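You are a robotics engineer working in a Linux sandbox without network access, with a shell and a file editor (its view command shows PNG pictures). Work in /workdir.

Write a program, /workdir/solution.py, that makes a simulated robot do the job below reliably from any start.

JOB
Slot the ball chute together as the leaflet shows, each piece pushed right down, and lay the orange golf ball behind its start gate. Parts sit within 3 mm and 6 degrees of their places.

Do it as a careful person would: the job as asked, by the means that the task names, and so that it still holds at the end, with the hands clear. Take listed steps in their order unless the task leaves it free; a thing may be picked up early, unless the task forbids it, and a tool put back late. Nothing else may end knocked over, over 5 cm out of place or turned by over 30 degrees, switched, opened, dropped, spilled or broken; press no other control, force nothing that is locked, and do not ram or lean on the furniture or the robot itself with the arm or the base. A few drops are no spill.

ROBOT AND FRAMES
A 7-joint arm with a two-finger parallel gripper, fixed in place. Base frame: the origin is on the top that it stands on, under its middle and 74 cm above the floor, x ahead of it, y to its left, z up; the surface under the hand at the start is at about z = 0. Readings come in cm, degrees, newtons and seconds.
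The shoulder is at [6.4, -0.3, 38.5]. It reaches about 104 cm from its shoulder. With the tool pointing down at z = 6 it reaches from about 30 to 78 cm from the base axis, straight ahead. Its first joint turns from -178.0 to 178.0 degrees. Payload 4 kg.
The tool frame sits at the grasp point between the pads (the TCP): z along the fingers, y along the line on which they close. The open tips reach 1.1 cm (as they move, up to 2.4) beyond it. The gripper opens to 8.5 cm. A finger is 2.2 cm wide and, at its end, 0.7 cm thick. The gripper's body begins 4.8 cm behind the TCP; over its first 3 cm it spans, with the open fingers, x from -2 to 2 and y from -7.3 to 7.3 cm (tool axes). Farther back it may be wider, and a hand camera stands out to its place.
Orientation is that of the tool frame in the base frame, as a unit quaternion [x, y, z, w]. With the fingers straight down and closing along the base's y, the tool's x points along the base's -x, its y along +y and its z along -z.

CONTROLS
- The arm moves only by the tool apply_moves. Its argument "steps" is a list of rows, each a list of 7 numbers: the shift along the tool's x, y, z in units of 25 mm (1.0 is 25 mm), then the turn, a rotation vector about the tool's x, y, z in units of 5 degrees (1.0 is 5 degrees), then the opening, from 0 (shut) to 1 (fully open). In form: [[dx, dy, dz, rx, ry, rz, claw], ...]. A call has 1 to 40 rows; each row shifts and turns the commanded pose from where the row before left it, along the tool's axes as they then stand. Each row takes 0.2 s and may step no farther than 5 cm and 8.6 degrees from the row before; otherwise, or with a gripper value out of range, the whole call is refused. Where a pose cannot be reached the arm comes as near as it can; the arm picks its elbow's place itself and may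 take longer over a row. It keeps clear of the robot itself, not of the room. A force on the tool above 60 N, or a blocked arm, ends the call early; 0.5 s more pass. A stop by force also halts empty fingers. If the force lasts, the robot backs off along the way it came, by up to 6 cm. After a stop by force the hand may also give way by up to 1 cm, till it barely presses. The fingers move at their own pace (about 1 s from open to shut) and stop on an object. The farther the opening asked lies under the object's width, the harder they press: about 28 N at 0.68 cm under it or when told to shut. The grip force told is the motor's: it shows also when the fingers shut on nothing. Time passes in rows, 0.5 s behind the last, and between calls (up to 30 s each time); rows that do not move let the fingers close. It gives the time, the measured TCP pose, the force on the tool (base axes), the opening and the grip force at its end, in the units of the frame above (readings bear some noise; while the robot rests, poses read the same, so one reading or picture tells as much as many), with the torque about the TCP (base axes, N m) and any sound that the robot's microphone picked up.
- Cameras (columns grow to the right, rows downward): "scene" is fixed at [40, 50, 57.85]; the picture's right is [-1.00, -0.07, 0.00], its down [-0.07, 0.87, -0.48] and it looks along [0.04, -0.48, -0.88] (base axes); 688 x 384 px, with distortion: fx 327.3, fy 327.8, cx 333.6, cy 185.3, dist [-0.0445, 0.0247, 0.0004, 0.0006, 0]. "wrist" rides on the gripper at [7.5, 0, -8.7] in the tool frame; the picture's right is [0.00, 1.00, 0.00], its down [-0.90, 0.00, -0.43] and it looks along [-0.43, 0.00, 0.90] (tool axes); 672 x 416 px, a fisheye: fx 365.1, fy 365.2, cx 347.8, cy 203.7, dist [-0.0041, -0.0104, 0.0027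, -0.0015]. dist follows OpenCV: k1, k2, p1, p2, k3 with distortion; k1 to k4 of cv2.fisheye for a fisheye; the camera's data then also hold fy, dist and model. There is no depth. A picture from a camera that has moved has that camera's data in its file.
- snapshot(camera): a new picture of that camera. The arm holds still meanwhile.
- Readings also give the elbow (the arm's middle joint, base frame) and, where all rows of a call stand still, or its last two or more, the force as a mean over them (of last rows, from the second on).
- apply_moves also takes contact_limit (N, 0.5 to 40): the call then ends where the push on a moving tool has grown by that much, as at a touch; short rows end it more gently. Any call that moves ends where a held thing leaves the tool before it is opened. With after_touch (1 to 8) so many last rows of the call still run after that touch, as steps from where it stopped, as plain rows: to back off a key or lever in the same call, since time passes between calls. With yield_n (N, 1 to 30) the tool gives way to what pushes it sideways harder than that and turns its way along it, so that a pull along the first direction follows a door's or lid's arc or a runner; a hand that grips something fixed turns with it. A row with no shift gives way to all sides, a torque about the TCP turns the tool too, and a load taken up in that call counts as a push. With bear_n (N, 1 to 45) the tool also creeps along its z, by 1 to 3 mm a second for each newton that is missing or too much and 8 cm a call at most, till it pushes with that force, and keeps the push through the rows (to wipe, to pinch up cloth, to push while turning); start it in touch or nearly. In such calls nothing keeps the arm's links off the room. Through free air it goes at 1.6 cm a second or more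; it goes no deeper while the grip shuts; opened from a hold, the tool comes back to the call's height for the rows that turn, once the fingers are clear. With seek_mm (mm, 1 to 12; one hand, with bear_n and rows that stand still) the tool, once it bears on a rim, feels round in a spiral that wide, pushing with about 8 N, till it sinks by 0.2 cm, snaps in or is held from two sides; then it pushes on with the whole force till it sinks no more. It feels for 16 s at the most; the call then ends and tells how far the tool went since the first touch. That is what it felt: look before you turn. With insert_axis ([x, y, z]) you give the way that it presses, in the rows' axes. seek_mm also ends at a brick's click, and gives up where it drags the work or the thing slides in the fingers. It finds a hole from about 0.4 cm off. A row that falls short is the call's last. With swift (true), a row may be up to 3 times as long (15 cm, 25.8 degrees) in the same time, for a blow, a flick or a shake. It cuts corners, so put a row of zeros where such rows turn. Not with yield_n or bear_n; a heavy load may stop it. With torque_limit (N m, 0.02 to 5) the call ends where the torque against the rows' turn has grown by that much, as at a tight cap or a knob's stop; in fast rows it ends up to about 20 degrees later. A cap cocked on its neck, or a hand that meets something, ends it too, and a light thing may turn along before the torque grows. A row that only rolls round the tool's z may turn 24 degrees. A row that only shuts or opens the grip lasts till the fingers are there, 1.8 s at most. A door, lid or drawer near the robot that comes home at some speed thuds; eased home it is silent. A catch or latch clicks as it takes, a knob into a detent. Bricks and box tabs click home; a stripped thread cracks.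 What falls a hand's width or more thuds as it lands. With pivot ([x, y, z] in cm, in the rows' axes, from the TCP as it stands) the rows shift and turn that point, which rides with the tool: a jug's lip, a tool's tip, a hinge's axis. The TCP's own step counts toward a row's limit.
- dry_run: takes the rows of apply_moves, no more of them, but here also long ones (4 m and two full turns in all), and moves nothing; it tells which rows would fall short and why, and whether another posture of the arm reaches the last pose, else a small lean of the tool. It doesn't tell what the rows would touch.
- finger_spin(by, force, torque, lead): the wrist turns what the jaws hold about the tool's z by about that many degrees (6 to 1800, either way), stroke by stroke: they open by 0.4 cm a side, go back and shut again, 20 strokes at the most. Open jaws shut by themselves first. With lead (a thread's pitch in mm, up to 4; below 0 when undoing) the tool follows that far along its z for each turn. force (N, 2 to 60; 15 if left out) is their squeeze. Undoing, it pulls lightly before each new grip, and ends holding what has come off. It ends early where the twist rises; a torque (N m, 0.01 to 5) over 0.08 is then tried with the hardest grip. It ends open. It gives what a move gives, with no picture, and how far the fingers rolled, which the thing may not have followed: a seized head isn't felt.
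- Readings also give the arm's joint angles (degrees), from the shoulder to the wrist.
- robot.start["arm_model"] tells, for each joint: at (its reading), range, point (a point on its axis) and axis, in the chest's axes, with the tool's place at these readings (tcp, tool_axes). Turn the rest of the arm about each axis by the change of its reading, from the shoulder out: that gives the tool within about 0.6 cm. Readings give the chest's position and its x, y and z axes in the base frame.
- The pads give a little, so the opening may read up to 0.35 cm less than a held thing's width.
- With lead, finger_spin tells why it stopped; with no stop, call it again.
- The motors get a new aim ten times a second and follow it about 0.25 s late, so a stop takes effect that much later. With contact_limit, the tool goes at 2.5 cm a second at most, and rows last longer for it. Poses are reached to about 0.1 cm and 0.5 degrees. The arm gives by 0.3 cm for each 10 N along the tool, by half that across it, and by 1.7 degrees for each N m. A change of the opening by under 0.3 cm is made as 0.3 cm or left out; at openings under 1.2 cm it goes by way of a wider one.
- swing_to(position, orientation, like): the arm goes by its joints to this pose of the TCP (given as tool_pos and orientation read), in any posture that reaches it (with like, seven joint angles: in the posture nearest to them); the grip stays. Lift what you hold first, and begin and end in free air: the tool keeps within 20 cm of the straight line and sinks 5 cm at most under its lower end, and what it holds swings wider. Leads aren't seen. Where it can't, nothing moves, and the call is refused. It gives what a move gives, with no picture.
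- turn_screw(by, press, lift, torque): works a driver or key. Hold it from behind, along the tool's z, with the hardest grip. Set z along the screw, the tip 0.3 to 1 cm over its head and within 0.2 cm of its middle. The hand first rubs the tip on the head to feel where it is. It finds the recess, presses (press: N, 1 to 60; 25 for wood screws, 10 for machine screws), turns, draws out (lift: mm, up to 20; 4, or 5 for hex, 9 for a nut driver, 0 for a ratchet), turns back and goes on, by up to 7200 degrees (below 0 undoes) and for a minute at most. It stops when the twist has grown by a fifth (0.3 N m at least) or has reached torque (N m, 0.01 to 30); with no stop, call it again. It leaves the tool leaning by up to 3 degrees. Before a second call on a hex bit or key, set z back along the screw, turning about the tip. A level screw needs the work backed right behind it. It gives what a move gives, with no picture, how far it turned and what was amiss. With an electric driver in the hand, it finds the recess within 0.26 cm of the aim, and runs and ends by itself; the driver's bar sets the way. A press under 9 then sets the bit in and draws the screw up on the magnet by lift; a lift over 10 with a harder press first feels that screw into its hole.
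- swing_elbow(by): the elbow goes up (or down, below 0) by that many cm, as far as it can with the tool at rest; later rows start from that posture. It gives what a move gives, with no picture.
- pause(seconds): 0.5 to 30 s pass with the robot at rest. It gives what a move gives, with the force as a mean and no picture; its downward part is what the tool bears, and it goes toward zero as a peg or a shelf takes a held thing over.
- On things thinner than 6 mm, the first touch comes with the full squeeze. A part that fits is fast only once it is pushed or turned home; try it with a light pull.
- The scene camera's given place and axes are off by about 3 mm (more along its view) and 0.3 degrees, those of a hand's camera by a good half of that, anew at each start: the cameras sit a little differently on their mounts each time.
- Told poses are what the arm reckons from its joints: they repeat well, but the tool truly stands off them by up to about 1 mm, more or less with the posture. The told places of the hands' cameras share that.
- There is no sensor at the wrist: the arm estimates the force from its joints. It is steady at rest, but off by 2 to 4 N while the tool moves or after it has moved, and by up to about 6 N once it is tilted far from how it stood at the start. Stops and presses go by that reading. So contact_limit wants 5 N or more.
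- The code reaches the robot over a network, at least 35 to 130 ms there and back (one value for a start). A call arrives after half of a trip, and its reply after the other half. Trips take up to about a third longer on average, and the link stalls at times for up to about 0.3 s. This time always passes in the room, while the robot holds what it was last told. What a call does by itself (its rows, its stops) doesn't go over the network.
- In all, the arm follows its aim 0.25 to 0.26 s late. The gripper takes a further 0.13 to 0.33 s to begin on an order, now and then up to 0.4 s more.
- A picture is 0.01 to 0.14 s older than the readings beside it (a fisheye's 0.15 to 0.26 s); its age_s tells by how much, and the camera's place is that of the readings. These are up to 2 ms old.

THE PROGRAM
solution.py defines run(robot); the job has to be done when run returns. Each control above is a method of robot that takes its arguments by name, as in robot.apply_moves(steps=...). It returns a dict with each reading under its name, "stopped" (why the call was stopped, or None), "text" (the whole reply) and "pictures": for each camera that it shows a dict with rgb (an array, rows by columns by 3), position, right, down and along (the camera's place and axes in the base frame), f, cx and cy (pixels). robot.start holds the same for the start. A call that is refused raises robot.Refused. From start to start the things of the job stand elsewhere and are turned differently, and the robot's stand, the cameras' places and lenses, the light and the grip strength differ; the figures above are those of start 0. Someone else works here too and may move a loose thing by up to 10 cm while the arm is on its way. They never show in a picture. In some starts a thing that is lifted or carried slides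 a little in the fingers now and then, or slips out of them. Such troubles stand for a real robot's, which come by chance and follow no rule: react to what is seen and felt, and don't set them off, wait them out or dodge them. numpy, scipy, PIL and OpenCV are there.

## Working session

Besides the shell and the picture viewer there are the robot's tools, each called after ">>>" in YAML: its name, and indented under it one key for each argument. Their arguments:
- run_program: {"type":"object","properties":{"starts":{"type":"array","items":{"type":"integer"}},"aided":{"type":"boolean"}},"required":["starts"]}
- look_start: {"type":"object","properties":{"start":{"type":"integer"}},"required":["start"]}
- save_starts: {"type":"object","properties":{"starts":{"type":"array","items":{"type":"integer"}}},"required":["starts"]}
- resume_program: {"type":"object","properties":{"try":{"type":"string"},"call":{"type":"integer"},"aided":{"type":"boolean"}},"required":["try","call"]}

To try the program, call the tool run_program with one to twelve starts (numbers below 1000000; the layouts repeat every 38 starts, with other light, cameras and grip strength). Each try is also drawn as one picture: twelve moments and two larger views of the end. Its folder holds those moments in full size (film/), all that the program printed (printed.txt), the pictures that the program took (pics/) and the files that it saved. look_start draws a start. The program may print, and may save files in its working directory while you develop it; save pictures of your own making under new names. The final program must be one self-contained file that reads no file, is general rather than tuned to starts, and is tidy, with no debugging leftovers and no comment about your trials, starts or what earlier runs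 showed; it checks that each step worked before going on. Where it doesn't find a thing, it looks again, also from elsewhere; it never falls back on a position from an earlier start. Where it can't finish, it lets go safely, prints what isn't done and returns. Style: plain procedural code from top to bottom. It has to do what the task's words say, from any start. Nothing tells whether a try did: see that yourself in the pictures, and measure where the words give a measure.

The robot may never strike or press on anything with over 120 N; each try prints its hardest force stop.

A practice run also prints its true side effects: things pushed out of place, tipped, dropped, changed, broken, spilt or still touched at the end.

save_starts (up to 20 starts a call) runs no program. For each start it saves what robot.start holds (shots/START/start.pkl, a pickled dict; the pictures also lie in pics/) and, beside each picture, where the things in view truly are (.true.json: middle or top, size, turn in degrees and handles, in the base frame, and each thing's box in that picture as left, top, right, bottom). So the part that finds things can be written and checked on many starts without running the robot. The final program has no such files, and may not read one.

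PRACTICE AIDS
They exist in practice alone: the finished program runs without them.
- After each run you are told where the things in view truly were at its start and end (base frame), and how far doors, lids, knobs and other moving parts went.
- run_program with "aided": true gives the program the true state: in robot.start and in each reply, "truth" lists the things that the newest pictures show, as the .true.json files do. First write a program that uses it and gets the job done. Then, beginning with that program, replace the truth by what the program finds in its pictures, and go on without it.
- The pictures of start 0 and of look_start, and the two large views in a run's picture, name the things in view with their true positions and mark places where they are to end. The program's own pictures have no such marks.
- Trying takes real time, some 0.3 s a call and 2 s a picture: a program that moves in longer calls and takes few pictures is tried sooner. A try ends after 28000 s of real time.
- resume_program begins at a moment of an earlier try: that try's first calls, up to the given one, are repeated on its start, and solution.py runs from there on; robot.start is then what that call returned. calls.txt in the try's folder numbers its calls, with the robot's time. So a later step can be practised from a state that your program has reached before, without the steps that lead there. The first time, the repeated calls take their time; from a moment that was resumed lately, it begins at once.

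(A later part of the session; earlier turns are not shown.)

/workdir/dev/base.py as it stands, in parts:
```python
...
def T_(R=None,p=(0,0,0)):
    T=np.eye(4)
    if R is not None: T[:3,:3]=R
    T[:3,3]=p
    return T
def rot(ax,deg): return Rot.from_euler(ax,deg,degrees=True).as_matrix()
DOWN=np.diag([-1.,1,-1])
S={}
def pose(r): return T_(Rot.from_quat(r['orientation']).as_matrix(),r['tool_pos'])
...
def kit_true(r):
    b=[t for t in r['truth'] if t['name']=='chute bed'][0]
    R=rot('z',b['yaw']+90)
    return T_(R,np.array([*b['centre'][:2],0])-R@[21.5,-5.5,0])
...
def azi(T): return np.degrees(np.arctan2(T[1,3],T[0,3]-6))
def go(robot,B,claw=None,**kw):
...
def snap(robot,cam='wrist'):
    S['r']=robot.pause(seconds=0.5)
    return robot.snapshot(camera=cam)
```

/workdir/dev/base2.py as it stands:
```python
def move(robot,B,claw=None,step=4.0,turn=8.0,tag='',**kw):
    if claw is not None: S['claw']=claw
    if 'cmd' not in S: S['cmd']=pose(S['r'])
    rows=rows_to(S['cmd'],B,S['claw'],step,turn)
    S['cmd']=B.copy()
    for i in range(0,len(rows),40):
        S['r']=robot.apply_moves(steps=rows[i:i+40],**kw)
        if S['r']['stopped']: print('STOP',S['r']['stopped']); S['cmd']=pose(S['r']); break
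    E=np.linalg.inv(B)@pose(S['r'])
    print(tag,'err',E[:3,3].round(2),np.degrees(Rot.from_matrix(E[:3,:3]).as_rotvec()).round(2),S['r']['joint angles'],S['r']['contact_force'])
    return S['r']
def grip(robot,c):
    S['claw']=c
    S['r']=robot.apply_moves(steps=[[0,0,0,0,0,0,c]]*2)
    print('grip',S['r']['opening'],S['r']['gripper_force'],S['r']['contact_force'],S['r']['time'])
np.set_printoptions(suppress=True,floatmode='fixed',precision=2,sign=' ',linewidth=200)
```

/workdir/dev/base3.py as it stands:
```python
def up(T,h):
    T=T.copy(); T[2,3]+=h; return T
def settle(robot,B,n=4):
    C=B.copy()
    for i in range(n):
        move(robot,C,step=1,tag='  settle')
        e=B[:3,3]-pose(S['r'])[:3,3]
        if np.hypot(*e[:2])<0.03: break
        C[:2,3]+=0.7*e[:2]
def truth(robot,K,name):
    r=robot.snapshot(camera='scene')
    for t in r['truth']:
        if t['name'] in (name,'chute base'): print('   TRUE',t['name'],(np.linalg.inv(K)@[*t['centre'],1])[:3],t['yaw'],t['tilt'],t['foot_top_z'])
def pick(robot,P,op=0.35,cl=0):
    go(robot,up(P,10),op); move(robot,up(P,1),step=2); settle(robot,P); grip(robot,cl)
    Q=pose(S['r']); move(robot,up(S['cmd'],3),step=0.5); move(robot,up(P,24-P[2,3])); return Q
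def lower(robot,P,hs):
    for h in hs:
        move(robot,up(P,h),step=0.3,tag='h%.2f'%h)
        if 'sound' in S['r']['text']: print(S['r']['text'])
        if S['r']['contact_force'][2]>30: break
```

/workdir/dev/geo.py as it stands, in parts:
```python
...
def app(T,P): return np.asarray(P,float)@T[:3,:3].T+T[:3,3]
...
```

```bash
cd /workdir; grep -v -e settle -e '^ err' runs/008_start16/printed.txt | sed -E 's/\[([-0-9.]+, ){6}[-0-9.]+\]//'
```

```text
===== tall brace
grip 0.65 24.7 [-0.3, -0.2, -0.3] 12.4
h1.00 err [-0.03 -0.00  0.00] [-0.00  0.11 -0.00]  [1.0, 1.9, -0.5]
h0.80 err [-0.02 -0.01 -0.05] [-0.00  0.11 -0.00]  [0.9, 1.5, 0.4]
h0.60 err [-0.01 -0.02 -0.01] [-0.00 -0.00 -0.11]  [0.7, 2.0, 0.9]
h0.40 err [-0.02 -0.00 -0.02] [-0.00 -0.00 -0.00]  [-0.7, 0.8, 0.4]
h0.20 err [-0.04  0.02  0.00] [-0.00 -0.00 -0.00]  [-0.2, 0.9, -1.6]
h0.00 err [-0.03  0.03  0.00] [-0.00 -0.00 -0.00]  [1.6, 1.2, 0.8]
h-0.20 err [-0.03 -0.00 -0.20] [-0.00 -0.00 -0.00]  [0.9, 1.8, 5.4]
h-0.40 err [-0.04 -0.01 -0.39] [-0.11 -0.00  0.00]  [0.3, 0.9, 10.8]
grip 1.67 0.1 [-0.2, 2.6, -0.2] 30.4
   TRUE tall brace [-8.50 -0.00  7.00] -180.0 0 [1.3, 12.8]
   TRUE chute base [-0.00 -0.00  1.50] 90.0 0 [0.6, 2.4]
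===== short brace
grip 0.65 24.1 [-0.9, 0.9, 1.0] 39.1
h1.00 err [-0.02 -0.02  0.08] [-0.00 -0.00 -0.00]  [0.9, 0.5, 1.6]
h0.80 err [-0.02  0.02 -0.01] [-0.00 -0.00 -0.00]  [2.4, 1.6, 0.8]
h0.60 err [-0.04  0.01  0.02] [-0.00 -0.00 -0.00]  [0.2, 0.8, 0.0]
h0.40 err [ 0.01  0.00 -0.00] [-0.00 -0.00 -0.00]  [0.6, 1.6, 1.6]
h0.20 err [ 0.01  0.04  0.03] [-0.00 -0.00 -0.00]  [1.0, 1.1, -0.4]
h0.00 err [-0.03  0.00 -0.01] [-0.00 -0.00 -0.00]  [-0.4, 2.0, 1.2]
h-0.20 err [-0.02  0.00 -0.20] [-0.00 -0.00 -0.00]  [-0.3, 0.9, 4.9]
h-0.40 err [-0.02 -0.01 -0.40] [-0.00 -0.00 -0.00]  [-0.9, -0.2, 9.0]
grip 1.67 0.1 [0.1, 2.2, 0.2] 57.2
   TRUE short brace [ 3.00 -0.00  3.40] -180.0 0 [1.3, 5.4]
   TRUE chute base [-0.00 -0.00  1.50] 90.0 0 [0.6, 2.4]
===== chute bed
grip 4.48 8.9 [0.6, 0.8, -0.3] 66.4
h3.30 err [ 0.02 -0.01 -0.13] [-0.09 -0.17 -0.10]  [-0.4, 3.3, 0.0]
h3.00 err [-0.00 -0.03 -0.08] [-0.09 -0.17 -0.10]  [0.0, 3.1, 0.7]
h2.70 err [ 0.02 -0.02 -0.04] [-0.09 -0.17 -0.10]  [0.1, 1.4, 2.1]
h2.40 err [-0.01 -0.03 -0.09] [-0.09 -0.17 -0.10]  [1.6, 0.3, 0.0]
h2.00 err [-0.00 -0.03 -0.04] [-0.09 -0.17 -0.10]  [2.0, 2.0, 0.0]
h1.00 err [-0.00 -0.03 -0.05] [-0.09 -0.17 -0.10]  [1.1, 0.1, 0.1]
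h0.50 err [-0.01 -0.04 -0.06] [-0.09 -0.17 -0.10]  [-0.5, 4.2, -0.3]
h0.20 err [-0.02 -0.03 -0.11] [-0.09 -0.17 -0.10]  [0.8, 2.0, 2.3]
h0.00 err [-0.01 -0.04 -0.08] [-0.09 -0.17 -0.10]  [-0.4, 1.4, 1.3]
h-0.10 err [-0.01 -0.05 -0.10] [-0.17 -0.09 -0.09]  [-0.2, 2.1, -0.8]
grip 5.99 0.1 [-0.6, 2.0, -0.5] 90.9
   TRUE chute bed [ 0.40  0.10  6.80] 90.0 20 [2.5, 11.2]
   TRUE chute base [-0.00 -0.00  1.50] 90.0 0 [0.6, 2.4]
===== chute side
grip 0.65 24.1 [0.4, 3.2, 0.6] 102.7
h7.00 err [-0.03  0.03 -0.04] [ 0.24 -0.13  0.24]  [0.2, 1.4, 0.8]
h6.50 err [ 0.00  0.07 -0.08] [ 0.07  0.04  0.19]  [1.7, 0.6, 1.1]
h5.00 err [ 0.00  0.06 -0.11] [ 0.07  0.04  0.19]  [0.7, 0.0, 0.8]
h4.00 err [-0.04  0.07 -0.14] [ 0.07  0.04  0.19]  [0.0, 0.9, 2.1]
h3.60 err [-0.01  0.06 -0.10] [ 0.07  0.04  0.19]  [-0.7, 1.5, 1.3]
h3.20 err [-0.01  0.06 -0.12] [ 0.07  0.04  0.19]  [0.9, 0.9, 0.0]
h2.80 err [ 0.01  0.06 -0.13] [ 0.07  0.04  0.19]  [0.4, 1.7, 0.9]
h2.00 err [ 0.01  0.07 -0.13] [ 0.07  0.04  0.19]  [-0.6, 0.3, 1.5]
h1.50 err [-0.04  0.07 -0.17] [ 0.07  0.04  0.19]  [-1.0, 1.7, 0.9]
h1.20 err [ 0.01  0.09 -0.15] [ 0.07  0.04  0.19]  [1.3, 0.8, 2.1]
h0.90 err [ 0.04  0.10 -0.11] [ 0.07  0.04  0.19]  [0.4, 3.2, 1.5]
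h0.60 err [-0.05  0.07 -0.12] [ 0.07  0.04  0.19]  [-0.1, 3.2, 1.5]
h0.30 err [-0.02  0.09 -0.09] [ 0.07  0.04  0.19]  [-0.6, 1.5, 2.0]
h0.00 err [-0.01  0.08 -0.12] [ 0.07  0.04  0.19]  [0.1, 2.8, 1.1]
h-0.20 err [-0.06  0.07 -0.20] [ 0.07  0.04  0.19]  [0.8, 0.4, 1.6]
h-0.40 err [-0.12  0.08 -0.39] [ 0.15 -0.04  0.17]  [0.0, -0.2, 5.6]
grip 1.67 0.1 [0.5, 1.7, 0.5] 131.4
   TRUE chute side [-23.50  -5.50   6.30] 0.0 0 [1.0, 11.6]
   TRUE chute side [ 0.20  2.90  7.70] 90.0 0 [2.4, 13.0]
   TRUE chute base [-0.00 -0.00  1.50] 90.0 0 [0.6, 2.4]
===== chute side
grip 0.65 24.2 [-1.9, 1.9, 0.9] 143.1
h7.00 err [ 0.01  0.04 -0.06] [-0.05 -0.06 -0.27]  [-2.4, 1.2, 1.2]
h6.50 err [-0.02  0.05 -0.09] [-0.05 -0.06 -0.27]  [1.9, 1.4, 2.2]
h5.00 err [-0.05  0.04 -0.09] [-0.05 -0.06 -0.27]  [-0.6, 2.1, 0.8]
h4.00 err [-0.06  0.02 -0.14] [-0.05 -0.06 -0.27]  [-0.2, 2.4, 0.6]
h3.60 err [-0.03  0.04 -0.19] [-0.05 -0.06 -0.27]  [-0.4, 2.7, 1.8]
h3.20 err [-0.05  0.04 -0.16] [-0.05 -0.06 -0.27]  [-0.5, 2.3, 0.6]
h2.80 err [-0.02  0.09 -0.10] [-0.08 -0.06 -0.43]  [-0.6, 0.3, 1.9]
h2.00 err [-0.04  0.06 -0.15] [-0.08 -0.06 -0.43]  [-1.4, 1.1, -0.5]
h1.50 err [-0.05  0.06 -0.13] [-0.08 -0.06 -0.43]  [0.3, 1.7, 0.6]
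h1.20 err [-0.06  0.09 -0.19] [-0.05 -0.06 -0.27]  [1.3, 2.4, 0.7]
h0.90 err [-0.01  0.10 -0.16] [-0.05 -0.06 -0.27]  [0.4, 0.7, -0.1]
h0.60 err [-0.02  0.11 -0.16] [-0.05 -0.06 -0.27]  [1.7, 3.2, 0.8]
h0.30 err [-0.02  0.10 -0.13] [-0.05 -0.06 -0.27]  [1.9, 2.3, 1.1]
h0.00 err [-0.04  0.10 -0.17] [-0.05 -0.06 -0.27]  [1.0, 1.7, -0.4]
h-0.20 err [-0.05  0.12 -0.21] [ 0.03  0.02 -0.29]  [1.4, 3.1, 3.0]
h-0.40 err [-0.12  0.13 -0.39] [ 0.03  0.02 -0.29]  [1.0, 2.2, 5.7]
grip 1.67 0.1 [0.4, 1.7, 0.2] 172.2
   TRUE chute side [ 0.20 -2.80  7.70] 90.0 0 [2.4, 13.0]
   TRUE chute side [ 0.20  2.90  7.70] 90.0 0 [2.4, 13.0]
   TRUE chute base [-0.00 -0.00  1.50] 90.0 0 [0.6, 2.4]
===== start gate
grip 0.65 23.8 [0.5, 3.5, 2.8] 183.2
h2.80 err [ 0.08 -0.07 -0.10] [-0.00  0.11 -0.00]  [0.4, 1.8, 0.2]
h2.40 err [ 0.09 -0.05 -0.12] [-0.00  0.11 -0.00]  [0.1, 1.7, -0.6]
h2.00 err [ 0.03 -0.06 -0.13] [-0.00  0.11 -0.00]  [-0.7, 2.7, 1.7]
h1.60 err [ 0.05 -0.08 -0.16] [-0.00  0.11 -0.00]  [1.5, 0.3, -0.3]
h1.30 err [ 0.04  0.01 -0.10] [-0.00  0.11 -0.00]  [1.2, 1.6, 1.4]
h1.00 err [ 0.05 -0.04 -0.06] [-0.00  0.11 -0.00]  [0.5, 1.4, 1.8]
h0.80 err [ 0.06 -0.04 -0.16] [-0.00  0.11 -0.00]  [1.2, 2.6, -0.2]
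h0.60 err [ 0.06 -0.04 -0.13] [-0.00  0.11 -0.00]  [-0.5, 1.4, 1.3]
h0.40 err [ 0.07 -0.06 -0.13] [-0.00  0.11 -0.00]  [0.0, 3.0, 0.0]
h0.20 err [ 0.09 -0.06 -0.13] [-0.00  0.11 -0.00]  [-0.3, 3.0, 0.1]
h0.00 err [ 0.06 -0.02 -0.10] [-0.00  0.11 -0.00]  [1.4, 2.7, 0.0]
h-0.20 err [ 0.06 -0.05 -0.20] [-0.00  0.11 -0.00]  [0.4, 0.7, 1.1]
h-0.40 err [ 0.09 -0.06 -0.39] [ 0.00  0.00  0.00]  [-0.1, -0.6, 7.1]
grip 1.67 0.1 [0.6, 2.8, 0.4] 207.4
   TRUE start gate [-0.70  0.10  9.50] -180.0 0 [6.6, 12.4]
   TRUE chute base [-0.00 -0.00  1.50] 90.0 0 [0.6, 2.4]
grip 4.24 9.9 [-0.1, 4.1, 1.5] 217.8
h2.00 err [ 0.04  0.10 -0.23] [ 0.00  0.16 -0.16]  [0.3, 2.5, -1.9]
h1.00 err [ 0.07  0.10 -0.22] [ 0.00  0.16 -0.16]  [0.3, 2.6, 0.5]
h0.50 err [ 0.02  0.08 -0.18] [ 0.00  0.16 -0.16]  [0.4, 2.7, 0.6]
h0.20 err [ 0.06  0.08 -0.22] [ 0.00  0.16 -0.16]  [2.1, 2.1, -1.2]
h0.00 err [ 0.09  0.08 -0.18] [ 0.00  0.16 -0.16]  [-0.6, 1.5, -0.7]
grip 5.91 0.0 [-0.9, 2.0, 0.0] 234.7
   TRUE orange golf ball [-3.00 -0.10 10.60] 90.0 13 [8.1, 13.2]
   TRUE chute base [-0.00 -0.00  1.50] 90.0 0 [0.6, 2.4]
```

View /workdir/runs/008_start16/film.png

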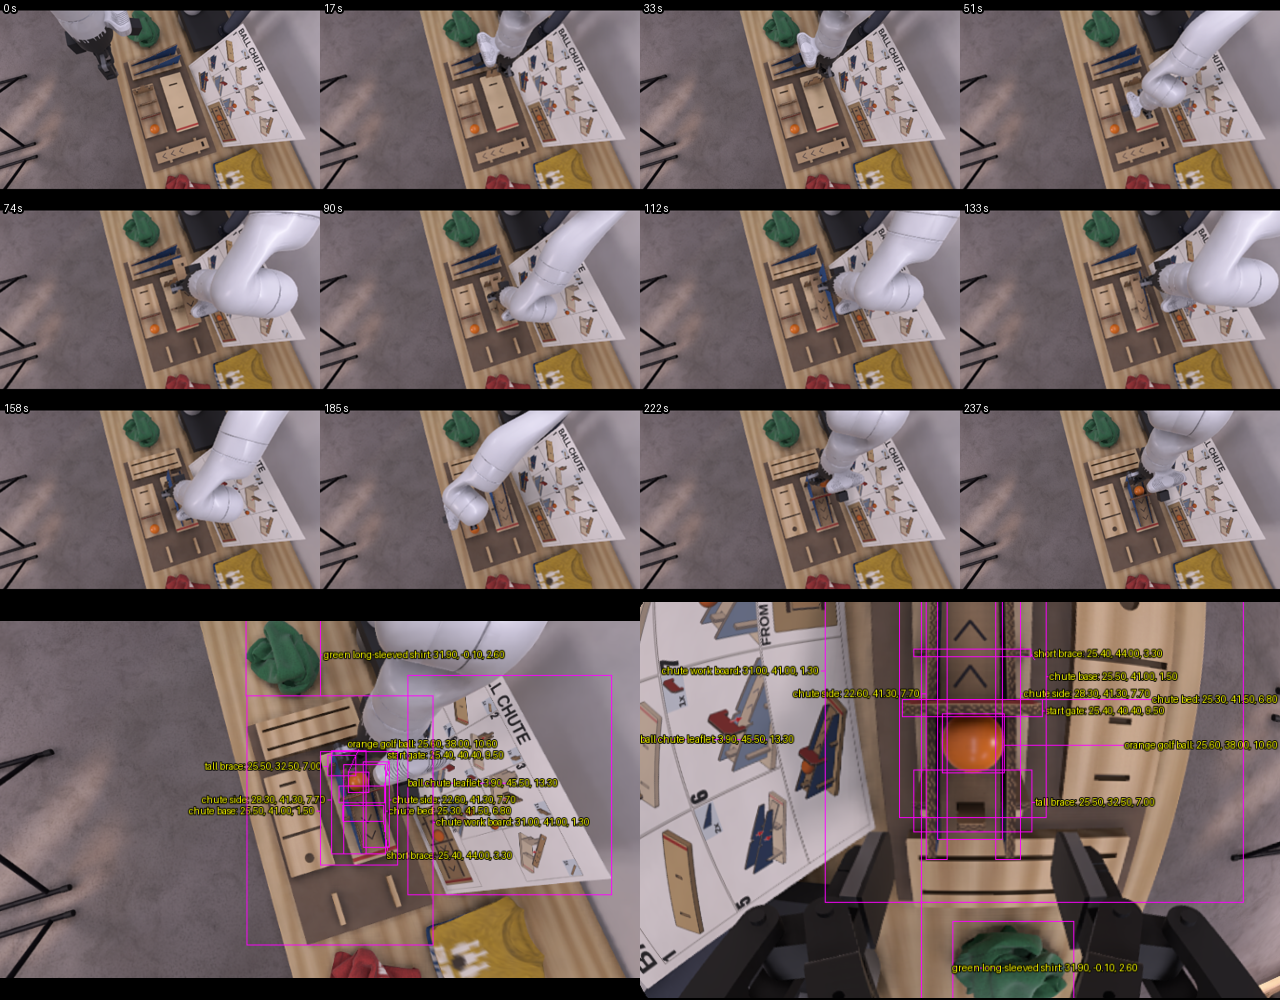

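```bash
cd /workdir; cat > dev/base4.py <<'E'
_move=move
def move(robot,B,claw=None,step=4.0,turn=8.0,tag='',**kw):
    import io,contextlib
    with contextlib.redirect_stdout(io.StringIO()) as f: r=_move(robot,B,claw,step,turn,tag,**kw)
    E=np.linalg.inv(B)@pose(r)
    if r['stopped'] or np.linalg.norm(E[:3,3])>0.6 or np.linalg.norm(r['contact_force'])>15: print(f.getvalue().strip())
    extra=[k for k in r if k not in S['keys'] and not k.startswith('joints allow')]
    if extra: print({k:r[k] for k in extra})
    S['log'].append((S.get('job'),tag,{k:v for k,v in r.items() if k!='pictures'}))
    return r
def reach(T): return np.linalg.norm(T[:3,3]-30.95*T[:3,2]-[6,0,38.5])
def lean(T,axis=None):
    if axis is None:
        a=np.radians(azi(T)); axis=np.array([-np.sin(a),np.cos(a),0])
    for d in range(0,40):
        for s in (1,-1):
            L=T_(Rot.from_rotvec(np.radians(s*d)*axis).as_matrix()@T[:3,:3],T[:3,3])
            if reach(L)<71.5: return L
def pick(robot,P,op=0.35,cl=0):
    go(robot,lean(up(P,10)),op); snap(robot); move(robot,up(P,1),step=2); settle(robot,P); grip(robot,cl)
    Q=pose(S['r']); move(robot,S['cmd'],tag='gripped'); move(robot,up(S['cmd'],3),step=0.5,tag='l3'); move(robot,lean(up(P,24-P[2,3])),tag='l24'); return Q
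def run(robot):
    S['r']=robot.start; S['claw']=0.35; S['keys']=set(robot.start); S['log']=[('start','',{k:v for k,v in robot.start.items() if k!='pictures'})]
    K=kit_true(robot.start)
    A=pose(robot.start); A[2,3]=38; move(robot,A)
    G=rot('z',90)@DOWN; inv=np.linalg.inv
    go(robot,K@T_(G,(-8,-5,34))); snap(robot)
    C=K@T_(None,(0,0,2.4))
    jobs=[('tall brace',K@T_(None,(-9,-14.5,2.2)),T_(G,(0,0,7.8)),C@T_(None,(-8.5,0,0)),[1.3,.7,-.2]),
     ('short brace',K@T_(None,(-3,-14.5,2.2)),T_(G,(0,0,3.1)),C@T_(None,(3,0,0)),[1.3,.7,-.2]),
     ('chute bed',K@T_(rot('z',-90),(21.5,-5.5+9.45,2.3)),T_(rot('z',180)@DOWN,(6,0,1.0)),C@T_(rot('y',20),(-8.5,0,7.65)),[3.8,2.5,-.1]),
     ('chute side',K@T_(rot('z',-90),(-18.5,5.75,1.0)),T_(rot('y',20),(7.5,0,10.59-.364*7.5))@T_(rot('z',180)@DOWN,(0,0,1.1)),C@T_(None,(-11,2.845,0)),[7.5,3,1,-.3]),
     ('chute side',K@T_(rot('z',-90),(-23.5,5.75,1.0)),T_(rot('y',20),(7.5,0,10.59-.364*7.5))@T_(rot('z',180)@DOWN,(0,0,1.1)),C@T_(None,(-11,-2.845,0)),[7.5,3,1,-.3]),
     ('start gate',K@T_(None,(3,-14.5,1.0)),T_(G,(0,0,5.0)),C@T_(None,(-.8,0,4.2)),[3.2,2,1.0,-.3])]
    for n,(name,src,g,dst,hs) in enumerate(jobs):
        print('=====',name); S['job']=(n,name)
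        bed='bed' in name
        P=src@g
        if bed: P=lean(P@T_(None,(0,0,1)),P[:3,0])@T_(None,(0,0,-.5))
        Q=pick(robot,P,0.8 if bed else 0.3,0.47 if bed else 0)
        P=dst@inv(src)@Q
        go(robot,up(P,24-P[2,3]),tag='over'); move(robot,up(P,hs[0]+1)); snap(robot); move(robot,up(P,hs[0]+1),tag='hover'); settle(robot,up(P,hs[0]))
        P[:2,3]=S['cmd'][:2,3]
        lower(robot,P,hs[1:])
        move(robot,up(S['cmd'],pose(S['r'])[2,3]-S['cmd'][2,3]))
        grip(robot,0.7 if bed else 0.2); move(robot,up(P,24-P[2,3]))
    S['job']=(6,'orange golf ball')
    Q=pick(robot,lean(K@T_(rot('z',180)@DOWN,(9,-14.5,4.05+1.4))),0.8,0.45)
    P=C@T_(rot('z',180)@DOWN,(-3.5,0,8.42+1.4+0.7))
    go(robot,up(P,24-P[2,3]),tag='over'); move(robot,up(P,2)); lower(robot,P,[0]); grip(robot,0.7);move(robot,up(P,12)); snap(robot); move(robot,up(P,12))
    pickle.dump((K,S['log']),open('log.pkl','wb'))
E
cat dev/base.py dev/base2.py dev/base3.py dev/base4.py | sed "s/^    print('grip'.*//" > solution.py
```

```text
(no output)
```

>>> run_program:
  starts: [0,2,3,5,8,9,10,14]
  aided: true

```text
start 0: the program ran to its end; ended at 213 s after 179 calls; force stops 0; side effects: none; picture: runs/009_start0/film.png
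truly, at the start (base frame, cm): tall brace middle [54.4, 4.9, 6.8], turned 135.0 degrees; short brace middle [58.7, 9.2, 3.2], turned 135.0 degrees; chute bed middle [69.7, 32.9, 2.3], turned -45.0 degrees; chute side middle [37.8, 1.1, 6.3], turned -45.0 degrees; chute side middle [41.4, 4.6, 6.3], turned -45.0 degrees; start gate middle [62.9, 13.4, 3.9], turned 135.0 degrees; orange golf ball middle [67.2, 17.7, 4.0], turned 45.0 degrees; ball chute leaflet middle [33.3, 39.0, 13.3], turned 46.0 degrees; chute base middle [50.6, 21.6, 1.5], turned 45.0 degrees
truly, at the end (base frame, cm): tall brace middle [44.5, 15.5, 7.0], turned 135.0 degrees; short brace middle [52.7, 23.7, 3.4], turned 135.0 degrees; chute bed middle [50.9, 21.9, 6.8], turned 44.0 degrees; chute side middle [52.8, 19.8, 7.7], turned 45.0 degrees; chute side middle [48.8, 23.8, 7.7], turned 45.0 degrees; start gate middle [50.1, 21.1, 9.5], turned 135.0 degrees; orange golf ball middle [48.5, 19.4, 10.6], turned 45.0 degrees; chute base middle [50.6, 21.6, 1.5], turned 45.0 degrees; chute work board middle [54.5, 17.7, 1.3], turned 45.0 degrees; ball chute leaflet middle [33.3, 39.0, 13.3], turned 46.0 degrees; green long-sleeved shirt middle [26.0, -12.0, 2.6], its own corners (two of the hem, then the upper outer ends) [[29.7, -14.9, 0.3], [26.9, -18.3, 0.1], [19.9, -14.6, 1.6], [23.0, -3.9, 0.4]], the middle of its top edge [16.7, -16.6, 0.2], 17% lying open
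===== tall brace
{'mean force': [-0.34, -0.19, 1.05]}
{'mean force': [1.81, -0.85, 1.0]}
===== short brace
{'mean force': [-0.67, 1.0, 0.82]}
{'mean force': [-0.63, -0.99, 0.33]}
===== chute bed
{'mean force': [0.07, -1.39, -0.05]}
{'mean force': [1.31, -2.61, 0.01]}
===== chute side
{'mean force': [1.16, 0.05, -0.21]}
{'mean force': [1.87, -1.84, 1.16]}
h-0.30 err [-0.08  0.08 -0.64] [ 0.22  0.35  0.10] [41.7, 54.4, 19.8, 83.0, -11.5, 63.7, 24.5] [-1.7, -2.6, 11.2]
===== chute side
{'mean force': [1.52, -0.25, 0.71]}
{'mean force': [-0.15, 0.93, 0.38]}
h-0.30 err [-0.03  0.13 -0.60] [-0.24  0.60  0.18] [36.1, 56.0, 19.9, 79.2, -9.8, 65.1, 28.3] [0.0, -2.0, 9.9]
===== start gate
{'mean force': [1.25, -2.82, 0.75]}
{'mean force': [1.02, -0.58, 0.6]}
h-0.30 err [ 0.12 -0.28 -0.68] [ 0.00  0.00 -0.00] [48.0, 49.6, 36.7, 98.6, -39.6, 45.5, -37.0] [-1.4, -3.5, 12.1]
{'mean force': [1.47, -1.41, 0.42]}
{'mean force': [2.06, 0.04, -2.13]}

start 2: the program ran to its end; ended at 212 s after 173 calls; force stops 0; side effects: none; picture: runs/009_start2/film.png
truly, at the start (base frame, cm): tall brace middle [40.0, 37.0, 6.8], turned -180.0 degrees; short brace middle [40.0, 43.0, 3.2], turned -180.0 degrees; chute bed middle [31.0, 67.5, 2.3], turned 0.0 degrees; chute side middle [31.0, 22.5, 6.3], turned 0.0 degrees; chute side middle [31.0, 27.5, 6.3], turned 0.0 degrees; start gate middle [40.0, 49.0, 3.9], turned -180.0 degrees; orange golf ball middle [40.0, 55.0, 4.0], turned 90.0 degrees; green long-sleeved shirt middle [31.9, 4.9, 2.6], its own corners (two of the hem, then the upper outer ends) [[36.5, 5.5, 0.3], [37.0, 1.1, 0.1], [29.4, -1.2, 1.6], [24.0, 8.5, 0.4]], the middle of its top edge [28.6, -4.9, 0.2], 17% lying open; chute work board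 middle [31.0, 46.0, 1.3], turned 90.0 degrees
truly, at the end (base frame, cm): tall brace middle [25.4, 37.4, 7.0], turned 180.0 degrees; short brace middle [25.5, 48.9, 3.3], turned 180.0 degrees; chute bed middle [25.5, 46.4, 6.8], turned 89.0 degrees; chute side middle [28.3, 46.2, 7.7], turned 89.0 degrees; chute side middle [22.6, 46.2, 7.7], turned 90.0 degrees; start gate middle [25.4, 45.3, 9.5], turned 180.0 degrees; orange golf ball middle [25.5, 42.9, 10.6], turned 90.0 degrees; chute base middle [25.4, 45.9, 1.5], turned 89.0 degrees; chute work board middle [31.0, 46.0, 1.3], turned 90.0 degrees; ball chute leaflet middle [1.5, 49.2, 13.3], turned 85.0 degrees; green long-sleeved shirt middle [31.9, 4.9, 2.6], its own corners (two of the hem, then the upper outer ends) [[36.5, 5.5, 0.3], [37.0, 1.1, 0.1], [29.4, -1.2, 1.6], [24.0, 8.5, 0.4]], the middle of its top edge [28.6, -4.9, 0.2], 17% lying open
===== tall brace
{'mean force': [0.86, 0.05, -0.17]}
{'mean force': [1.96, -1.81, 6.0]}
settle err [ 0.08 -0.19 -1.28] [-0.11 -0.46 -0.11] [53.4, 40.5, -12.4, 110.1, 14.9, 31.1, -75.7] [-1.4, -5.4, 28.5]
settle err [ 0.14 -0.27 -1.28] [ 0.11 -0.46 -0.11] [53.3, 40.3, -12.5, 110.4, 14.9, 30.6, -75.7] [-1.3, -4.1, 27.8]
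settle err [ 0.19 -0.31 -1.29] [ 0.23 -0.34  0.00] [53.2, 40.2, -12.5, 110.7, 14.9, 30.3, -75.7] [0.9, -2.8, 27.4]
settle err [ 0.24 -0.36 -1.29] [ 0.34 -0.34  0.00] [53.2, 40.2, -12.4, 110.8, 15.0, 30.2, -75.7] [2.5, -2.8, 27.3]
h0.70 err [ 0.24 -0.40 -1.88] [ 0.23 -0.23  0.00] [53.5, 40.2, -12.3, 110.7, 15.0, 30.2, -75.8] [-0.3, -4.4, 37.9]
===== short brace
{'mean force': [1.42, 0.87, -0.71]}
{'mean force': [1.03, -1.26, -0.91]}
===== chute bed
{'mean force': [0.79, -0.57, -0.04]}
{'mean force': [0.49, -1.56, -0.21]}
===== chute side
{'mean force': [-0.35, -1.6, -0.17]}
{'mean force': [1.05, -0.45, -0.54]}
===== chute side
{'mean force': [-0.61, 0.01, -0.77]}
{'mean force': [0.31, -0.87, -0.83]}
===== start gate
{'mean force': [1.87, 0.55, -0.62]}
{'mean force': [1.68, 0.71, -1.8]}
{'mean force': [0.75, -0.71, -0.96]}
{'mean force': [1.04, -2.27, -1.1]}

start 3: the program ran to its end; ended at 205 s after 170 calls; force stops 0; side effects: none; picture: runs/009_start3/film.png
truly, at the start (base frame, cm): tall brace middle [35.0, 37.0, 6.8], turned -180.0 degrees; short brace middle [35.0, 43.0, 3.2], turned -180.0 degrees; chute bed middle [26.0, 67.5, 2.3], turned 0.0 degrees; chute side middle [26.0, 22.5, 6.3], turned 0.0 degrees; chute side middle [26.0, 27.5, 6.3], turned 0.0 degrees; start gate middle [35.0, 49.0, 3.9], turned -180.0 degrees; orange golf ball middle [35.0, 55.0, 4.0], turned 90.0 degrees; chute work board middle [26.0, 46.0, 1.3], turned 90.0 degrees; chute base middle [20.5, 46.0, 1.5], turned 90.0 degrees; green long-sleeved shirt middle [26.9, 4.9, 2.6], its own corners (two of the hem, then the upper outer ends) [[31.5, 5.5, 0.3], [32.0, 1.1, 0.1], [24.4, -1.2, 1.6], [19.0, 8.5, 0.4]], the middle of its top edge [23.6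, -4.9, 0.2], 17% lying open
truly, at the end (base frame, cm): tall brace middle [20.5, 37.5, 7.0], turned -180.0 degrees; short brace middle [20.5, 49.0, 3.3], turned -180.0 degrees; chute bed middle [20.5, 46.4, 6.8], turned 90.0 degrees; chute side middle [23.4, 46.3, 7.7], turned 90.0 degrees; chute side middle [17.7, 46.3, 7.7], turned 90.0 degrees; start gate middle [20.5, 45.3, 9.6], turned -180.0 degrees; orange golf ball middle [20.5, 43.0, 10.6], turned 90.0 degrees; chute base middle [20.5, 46.0, 1.5], turned 90.0 degrees; chute work board middle [26.0, 46.0, 1.3], turned 90.0 degrees; ball chute leaflet middle [-3.6, 47.0, 13.3], turned 80.0 degrees; green long-sleeved shirt middle [26.9, 4.9, 2.6], its own corners (two of the hem, then the upper outer ends) [[31.5, 5.5, 0.3], [32.0, 1.1, 0.1], [24.4, -1.2, 1.6], [19.0, 8.5, 0.4]], the middle of its top edge [23.6, -4.9, 0.2], 17% lying open
===== tall brace
{'mean force': [0.02, -1.98, -1.53]}
{'mean force': [0.68, 1.21, 0.23]}
h-0.20 err [ 0.06 -0.08 -0.84] [ 0.00 -0.11  0.00] [78.4, 41.0, 14.0, 115.5, -21.4, 26.0, -48.4] [-2.4, -2.9, 21.2]
===== short brace
{'mean force': [-0.97, 0.73, -0.02]}
{'mean force': [1.06, 1.32, -0.14]}
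===== chute bed
{'mean force': [-0.46, 1.52, -0.66]}
{'mean force': [-1.07, 1.83, 0.19]}
===== chute side
{'mean force': [1.05, 1.47, 0.46]}
{'mean force': [-1.91, 0.51, -0.9]}
===== chute side
{'mean force': [0.05, 0.53, -0.45]}
{'mean force': [-1.39, 0.94, -1.75]}
===== start gate
{'mean force': [0.21, 0.99, -0.23]}
{'mean force': [0.13, -1.0, 0.65]}
{'mean force': [0.32, 0.9, 0.68]}
{'mean force': [-0.23, -0.77, -0.82]}

start 5: the program ran to its end; ended at 209 s after 178 calls; force stops 0; side effects: none; picture: runs/009_start5/film.png
truly, at the start (base frame, cm): tall brace middle [61.5, 12.0, 6.8], turned 135.0 degrees; short brace middle [65.8, 16.2, 3.2], turned 135.0 degrees; chute bed middle [76.7, 39.9, 2.3], turned -45.0 degrees; chute side middle [44.9, 8.1, 6.3], turned -45.0 degrees; chute side middle [48.4, 11.7, 6.3], turned -45.0 degrees; start gate middle [70.0, 20.5, 3.9], turned 135.0 degrees; orange golf ball middle [74.3, 24.7, 4.0], turned 45.0 degrees; ball chute leaflet middle [45.2, 46.9, 13.3], turned 43.0 degrees; chute base middle [57.6, 28.6, 1.5], turned 45.0 degrees; chute work board middle [61.5, 24.7, 1.3], turned 45.0 degrees; green long-sleeved shirt middle [33.1, -5.0, 2.6], its own corners (two of the hem, then the upper outer ends) [[36.8, -7.8, 0.3], [34.0, -11.3, 0.1], [27.0, -7.5, 1.6], [30.1, 3.2, 0.4]], the middle of its top edge [23.8, -9.5, 0.2], 17% lying open
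truly, at the end (base frame, cm): tall brace middle [51.6, 22.6, 7.0], turned 135.0 degrees; short brace middle [59.7, 30.8, 3.3], turned 135.0 degrees; chute bed middle [57.9, 29.1, 6.8], turned 45.0 degrees; chute side middle [59.8, 26.9, 7.7], turned 45.0 degrees; chute side middle [55.8, 30.9, 7.7], turned 45.0 degrees; start gate middle [57.1, 28.2, 9.5], turned 135.0 degrees; orange golf ball middle [55.4, 26.6, 10.6], turned 45.0 degrees; chute base middle [57.6, 28.6, 1.5], turned 45.0 degrees; chute work board middle [61.5, 24.7, 1.3], turned 45.0 degrees; ball chute leaflet middle [45.2, 46.9, 13.3], turned 43.0 degrees; green long-sleeved shirt middle [33.1, -5.0, 2.6], its own corners (two of the hem, then the upper outer ends) [[36.8, -7.8, 0.3], [34.0, -11.3, 0.1], [27.0, -7.5, 1.6], [30.1, 3.2, 0.4]], the middle of its top edge [23.8, -9.5, 0.2], 17% lying open
===== tall brace
{'mean force': [-0.1, 0.13, -0.94]}
{'mean force': [-2.31, 0.82, -0.93]}
===== short brace
{'mean force': [-0.42, 0.04, -0.87]}
{'mean force': [-1.23, -2.73, -0.29]}
===== chute bed
gripped err [ 0.18 -0.23 -0.61] [-0.12  0.22  0.20] [36.9, 83.1, 32.1, 30.2, -42.5, 55.2, -61.9] [-1.4, -1.8, 7.7]
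{'mean force': [-1.38, -1.87, 7.7]}
{'mean force': [0.74, 0.07, 0.48]}
===== chute side
{'mean force': [-0.67, 0.15, -0.14]}
{'mean force': [1.08, -0.28, -1.43]}
===== chute side
{'mean force': [0.46, -1.52, 0.87]}
{'mean force': [-0.8, -1.53, -1.15]}
===== start gate
{'mean force': [0.22, 0.05, 0.21]}
{'mean force': [0.1, 1.26, 0.42]}
{'mean force': [0.22, 0.49, -0.31]}
{'mean force': [-0.59, -0.52, -1.95]}

start 8: the program ran to its end; ended at 216 s after 178 calls; force stops 0; side effects: none; picture: runs/009_start8/film.png
truly, at the start (base frame, cm): tall brace middle [35.0, 42.0, 6.8], turned -180.0 degrees; short brace middle [35.0, 48.0, 3.2], turned 180.0 degrees; chute bed middle [26.0, 72.5, 2.3], turned 0.0 degrees; chute side middle [26.0, 27.5, 6.3], turned 0.0 degrees; chute side middle [26.0, 32.5, 6.3], turned 0.0 degrees; start gate middle [35.0, 54.0, 3.9], turned 180.0 degrees; orange golf ball middle [35.0, 60.0, 4.0], turned 90.0 degrees; ball chute leaflet middle [-2.7, 46.3, 13.3], turned 88.0 degrees; chute base middle [20.5, 51.0, 1.5], turned 90.0 degrees; chute work board middle [26.0, 51.0, 1.3], turned 90.0 degrees
truly, at the end (base frame, cm): tall brace middle [20.5, 42.4, 7.0], turned 180.0 degrees; short brace middle [20.5, 54.0, 3.4], turned 180.0 degrees; chute bed middle [20.4, 51.4, 6.8], turned 90.0 degrees; chute side middle [23.3, 51.2, 7.7], turned 90.0 degrees; chute side middle [17.6, 51.2, 7.7], turned 90.0 degrees; start gate middle [20.5, 50.3, 9.6], turned 180.0 degrees; orange golf ball middle [20.6, 48.0, 10.6], turned 90.0 degrees; chute base middle [20.5, 51.0, 1.5], turned 90.0 degrees; chute work board middle [26.0, 51.0, 1.3], turned 90.0 degrees; ball chute leaflet middle [-2.7, 46.3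, 13.3], turned 88.0 degrees; green long-sleeved shirt middle [26.9, 9.9, 2.6], its own corners (two of the hem, then the upper outer ends) [[31.5, 10.5, 0.3], [32.0, 6.1, 0.1], [24.4, 3.8, 1.6], [19.0, 13.5, 0.4]], the middle of its top edge [23.6, 0.1, 0.2], 17% lying open
===== tall brace
{'mean force': [0.6, 0.29, 0.77]}
{'mean force': [0.77, 1.05, 0.4]}
===== short brace
{'mean force': [0.56, 0.3, -0.12]}
{'mean force': [0.77, 0.45, 0.33]}
===== chute bed
{'mean force': [1.17, 0.89, 3.01]}
{'mean force': [1.07, -0.15, 0.3]}
h-0.10 err [-0.04 -0.06 -0.98] [-0.06  0.49  0.21] [78.7, 62.0, 12.0, 67.3, -10.8, 72.1, 22.9] [-1.3, -0.9, 16.6]
===== chute side
{'mean force': [-0.57, -0.53, 0.05]}
{'mean force': [0.69, -0.67, -0.92]}
===== chute side
{'mean force': [-0.19, -0.7, 0.39]}
{'mean force': [1.65, 0.93, -0.41]}
===== start gate
{'mean force': [0.67, 2.23, -0.25]}
{'mean force': [1.17, 0.28, 1.49]}
{'mean force': [0.54, 0.42, -0.48]}
{'mean force': [0.17, 0.61, 0.43]}

start 9: the program ran to its end; ended at 205 s after 177 calls; force stops 0; side effects: none; picture: runs/009_start9/film.png
truly, at the start (base frame, cm): tall brace middle [40.0, 42.0, 6.8], turned -180.0 degrees; short brace middle [40.0, 48.0, 3.2], turned -180.0 degrees; chute bed middle [31.0, 72.5, 2.3], turned 0.0 degrees; chute side middle [31.0, 27.5, 6.3], turned 0.0 degrees; chute side middle [31.0, 32.5, 6.3], turned 0.0 degrees; start gate middle [40.0, 54.0, 3.9], turned -180.0 degrees; orange golf ball middle [40.0, 60.0, 4.0], turned 90.0 degrees; ball chute leaflet middle [3.1, 48.5, 13.3], turned 87.0 degrees; chute base middle [25.5, 51.0, 1.5], turned 90.0 degrees; chute work board middle [31.0, 51.0, 1.3], turned 90.0 degrees
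truly, at the end (base frame, cm): tall brace middle [25.5, 42.5, 7.0], turned -180.0 degrees; short brace middle [25.5, 54.0, 3.4], turned 180.0 degrees; chute bed middle [25.6, 51.4, 6.8], turned 89.0 degrees; chute side middle [28.3, 51.3, 7.7], turned 90.0 degrees; chute side middle [22.7, 51.3, 7.7], turned 90.0 degrees; start gate middle [25.5, 50.3, 9.5], turned -180.0 degrees; orange golf ball middle [25.6, 48.0, 10.6], turned 90.0 degrees; chute base middle [25.5, 51.0, 1.5], turned 90.0 degrees; chute work board middle [31.0, 51.0, 1.3], turned 90.0 degrees; ball chute leaflet middle [3.1, 48.5, 13.3], turned 87.0 degrees; green long-sleeved shirt middle [31.9, 9.9, 2.6], its own corners (two of the hem, then the upper outer ends) [[36.5, 10.5, 0.3], [37.0, 6.1, 0.1], [29.4, 3.8, 1.6], [24.0, 13.5, 0.4]], the middle of its top edge [28.6, 0.1, 0.2], 17% lying open
===== tall brace
{'mean force': [-2.22, 0.11, -0.1]}
{'mean force': [-0.49, -0.59, -0.7]}
===== short brace
{'mean force': [0.1, 0.07, -1.21]}
{'mean force': [-0.71, -0.01, -0.68]}
===== chute bed
{'mean force': [0.2, -2.85, 5.7]}
{'mean force': [0.09, -0.05, -1.16]}
h-0.10 err [ 0.01 -0.12 -0.63] [ 0.25  0.34  0.22] [73.1, 65.2, 13.1, 60.7, -12.1, 77.0, 28.0] [-2.6, 0.1, 12.4]
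===== chute side
{'mean force': [0.82, -0.6, -0.94]}
{'mean force': [0.52, 0.3, -1.43]}
===== chute side
{'mean force': [-0.47, -0.76, -0.42]}
{'mean force': [-0.49, -0.14, -0.64]}
===== start gate
{'mean force': [-0.54, 1.09, 0.5]}
{'mean force': [-0.77, 0.01, 0.08]}
{'mean force': [-0.37, -0.51, -0.64]}
{'mean force': [0.85, -0.03, -2.07]}

start 10: the program ran to its end; ended at 207 s after 176 calls; force stops 0; side effects: none; picture: runs/009_start10/film.png
truly, at the start (base frame, cm): tall brace middle [40.0, 32.0, 6.8], turned -180.0 degrees; short brace middle [40.0, 38.0, 3.2], turned -180.0 degrees; chute bed middle [31.0, 62.5, 2.3], turned 0.0 degrees; chute side middle [31.0, 17.5, 6.3], turned 0.0 degrees; chute side middle [31.0, 22.5, 6.3], turned 0.0 degrees; start gate middle [40.0, 44.0, 3.9], turned -180.0 degrees; orange golf ball middle [40.0, 50.0, 4.0], turned 90.0 degrees; ball chute leaflet middle [0.2, 43.7, 13.3], turned 96.0 degrees; chute base middle [25.5, 41.0, 1.5], turned 90.0 degrees; folded t-shirt middle [8.9, 80.0, 3.1], turned 91.0 degrees; chute work board middle [31.0, 41.0, 1.3], turned 90.0 degrees; folded t-shirt middle [8.9, 80.8, 1.0], turned 89.0 degrees
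truly, at the end (base frame, cm): tall brace middle [25.5, 32.5, 7.0], turned -180.0 degrees; short brace middle [25.5, 44.0, 3.3], turned -180.0 degrees; chute bed middle [25.6, 41.5, 6.8], turned 90.0 degrees; chute side middle [28.4, 41.3, 7.7], turned 90.0 degrees; chute side middle [22.7, 41.3, 7.7], turned 90.0 degrees; start gate middle [25.5, 40.4, 9.5], turned -180.0 degrees; orange golf ball middle [25.6, 38.0, 10.6], turned 90.0 degrees; chute base middle [25.5, 41.0, 1.5], turned 90.0 degrees; chute work board middle [31.0, 41.0, 1.3], turned 90.0 degrees; ball chute leaflet middle [0.2, 43.7, 13.3], turned 96.0 degrees; green long-sleeved shirt middle [31.9, -0.1, 2.6], its own corners (two of the hem, then the upper outer ends) [[36.5, 0.5, 0.3], [37.0, -3.9, 0.1], [29.4, -6.2, 1.6], [24.0, 3.5, 0.4]], the middle of its top edge [28.6, -9.9, 0.2], 17% lying open
===== tall brace
{'mean force': [-1.61, 0.67, 0.69]}
{'mean force': [-0.48, -0.12, 0.61]}
===== short brace
{'mean force': [-0.78, 0.05, 1.14]}
{'mean force': [-1.38, -1.31, 0.16]}
===== chute bed
{'mean force': [-2.09, -0.61, 0.16]}
{'mean force': [-0.37, -0.72, -0.17]}
===== chute side
{'mean force': [-1.55, 1.03, -0.5]}
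{'mean force': [-0.03, -1.92, -0.62]}
===== chute side
{'mean force': [-1.19, 0.82, 1.05]}
{'mean force': [-0.59, -2.62, 0.25]}
===== start gate
{'mean force': [0.01, 0.34, 1.02]}
{'mean force': [-1.38, -1.39, 1.0]}
{'mean force': [-0.18, -0.11, -0.45]}
{'mean force': [0.15, -1.17, 0.55]}

start 14: the program ran to its end; ended at 216 s after 183 calls; force stops 0; side effects: none; picture: runs/009_start14/film.png
truly, at the start (base frame, cm): tall brace middle [35.0, 47.0, 6.8], turned -180.0 degrees; short brace middle [35.0, 53.0, 3.2], turned 180.0 degrees; chute bed middle [26.0, 77.5, 2.3], turned 0.0 degrees; chute side middle [26.0, 32.5, 6.3], turned 0.0 degrees; chute side middle [26.0, 37.5, 6.3], turned 0.0 degrees; start gate middle [35.0, 59.0, 3.9], turned 180.0 degrees; orange golf ball middle [35.0, 65.0, 4.0], turned 90.0 degrees; green long-sleeved shirt middle [26.9, 14.9, 2.6], its own corners (two of the hem, then the upper outer ends) [[31.5, 15.5, 0.3], [32.0, 11.1, 0.1], [24.4, 8.8, 1.6], [19.0, 18.5, 0.4]], the middle of its top edge [23.6, 5.1, 0.2], 17% lying open
truly, at the end (base frame, cm): tall brace middle [20.5, 47.5, 7.0], turned -180.0 degrees; short brace middle [20.5, 59.0, 3.3], turned -180.0 degrees; chute bed middle [20.4, 56.5, 6.8], turned 91.0 degrees; chute side middle [23.4, 56.3, 7.7], turned 90.0 degrees; chute side middle [17.7, 56.3, 7.7], turned 90.0 degrees; start gate middle [20.5, 55.4, 9.6], turned -180.0 degrees; orange golf ball middle [20.7, 53.0, 10.6], turned 90.0 degrees; chute base middle [20.5, 56.0, 1.5], turned 90.0 degrees; chute work board middle [26.0, 56.0, 1.3], turned 90.0 degrees; ball chute leaflet middle [-0.7, 53.5, 13.3], turned 91.0 degrees; green long-sleeved shirt middle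 [26.9, 14.9, 2.6], its own corners (two of the hem, then the upper outer ends) [[31.5, 15.5, 0.3], [32.0, 11.1, 0.1], [24.4, 8.8, 1.6], [19.0, 18.5, 0.4]], the middle of its top edge [23.6, 5.1, 0.2], 17% lying open
===== tall brace
{'mean force': [0.72, 1.09, 0.16]}
{'mean force': [3.12, -1.24, -0.35]}
===== short brace
{'mean force': [0.82, 2.29, -0.33]}
{'mean force': [2.6, 0.61, 0.31]}
===== chute bed
gripped err [ 0.22 -0.31 -0.61] [-0.13  0.08 -0.24] [76.7, 81.4, 0.9, 30.1, -5.5, 53.1, -73.8] [3.7, -1.1, 5.0]
{'mean force': [3.76, -1.24, 5.11]}
{'mean force': [1.32, -0.56, 1.53]}
===== chute side
{'mean force': [1.41, 1.58, 0.16]}
{'mean force': [1.99, -2.13, 1.75]}
===== chute side
{'mean force': [1.93, 0.08, -0.63]}
{'mean force': [2.05, -1.17, 1.34]}
===== start gate
{'mean force': [0.42, -0.63, -0.13]}
{'mean force': [1.86, -0.49, -0.09]}
{'mean force': [3.59, 1.16, 1.38]}
{'mean force': [1.36, 0.01, -0.44]}
```

```bash
cd /workdir; cat > dev/slips.py <<'E'
import sys,glob; sys.path.insert(0,'dev')
from geo import *
np.set_printoptions(suppress=True,floatmode='fixed',precision=1,linewidth=200)
for f in sorted(glob.glob(f'runs/{sys.argv[1]}*/log.pkl')):
    K,L=pickle.load(open(f,'rb')); print(f)
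    last=None
    for job,tag,r in L:
        if tag=='gripped': last=None; on=True
        if tag not in('gripped','l3','l24','over','hover'): continue
        T=T_(Rot.from_quat(r['orientation']).as_matrix(),r['tool_pos'])
        c=[t for t in r['truth'] if t['name']==job[1]]
        if not c: continue
        t=min(c,key=lambda t:np.linalg.norm(np.array(t['centre'])-T[:3,3]))
        p=app(np.linalg.inv(T),t['centre'])
        if last is None: last=p; t0=t['tilt']
        if np.linalg.norm(p-last)>0.2 or (abs(t['tilt']-t0)>1 and 'ball' not in job[1] and not('bed' in job[1] and tag in('over','l24','hover'))): print('  ',job,tag,r['time'],last,'->',p,'tilt',t0,t['tilt']); last=p; t0=t['tilt']
E
python3 dev/slips.py 009
```

```text
runs/009_start0/log.pkl
   (3, 'chute side') over 110.4 [ 4.5 -0.0  2.3] -> [4.6 0.0 2.8] tilt 0 2
   (4, 'chute side') over 144.2 [4.5 0.0 2.3] -> [ 4.6 -0.1  2.7] tilt 1 1
   (5, 'start gate') over 175.9 [-0.0 -0.1  2.3] -> [-0.0 -0.0  2.7] tilt 0 0
runs/009_start10/log.pkl
runs/009_start14/log.pkl
runs/009_start2/log.pkl
   (0, 'tall brace') l3 21.5 [-0.0  0.0  3.1] -> [-0.1 -0.0  5.8] tilt 1 1
runs/009_start3/log.pkl
   (0, 'tall brace') l24 20.1 [-0.0  0.1  3.1] -> [-0.0  0.0  3.8] tilt 0 0
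   (2, 'chute bed') l3 65.8 [ 3.5 -0.0  0.5] -> [3.4 0.0 1.4] tilt 0 7
   (6, 'orange golf ball') over 196.6 [ 0.1 -0.1  1.7] -> [-0.4 -0.0  1.4] tilt 0 0
runs/009_start5/log.pkl
runs/009_start8/log.pkl
runs/009_start9/log.pkl
   (2, 'chute bed') l3 70.8 [ 3.5 -0.0  0.9] -> [3.4 0.0 1.5] tilt 0 6
```

```bash
cd /workdir; sed -i "s/and not k.startswith('joints allow')/and not k.startswith('joints allow') and k!='mean force'/; s/print('=====',name); //; s/if r\['stopped'\] or np.linalg.norm(E\[:3,3\])>0.6 or np.linalg.norm(r\['contact_force'\])>15: print(f.getvalue().strip())/if r['stopped']: print(S.get('job'),tag,r['stopped'])/" solution.py
```

```text
(no output)
```

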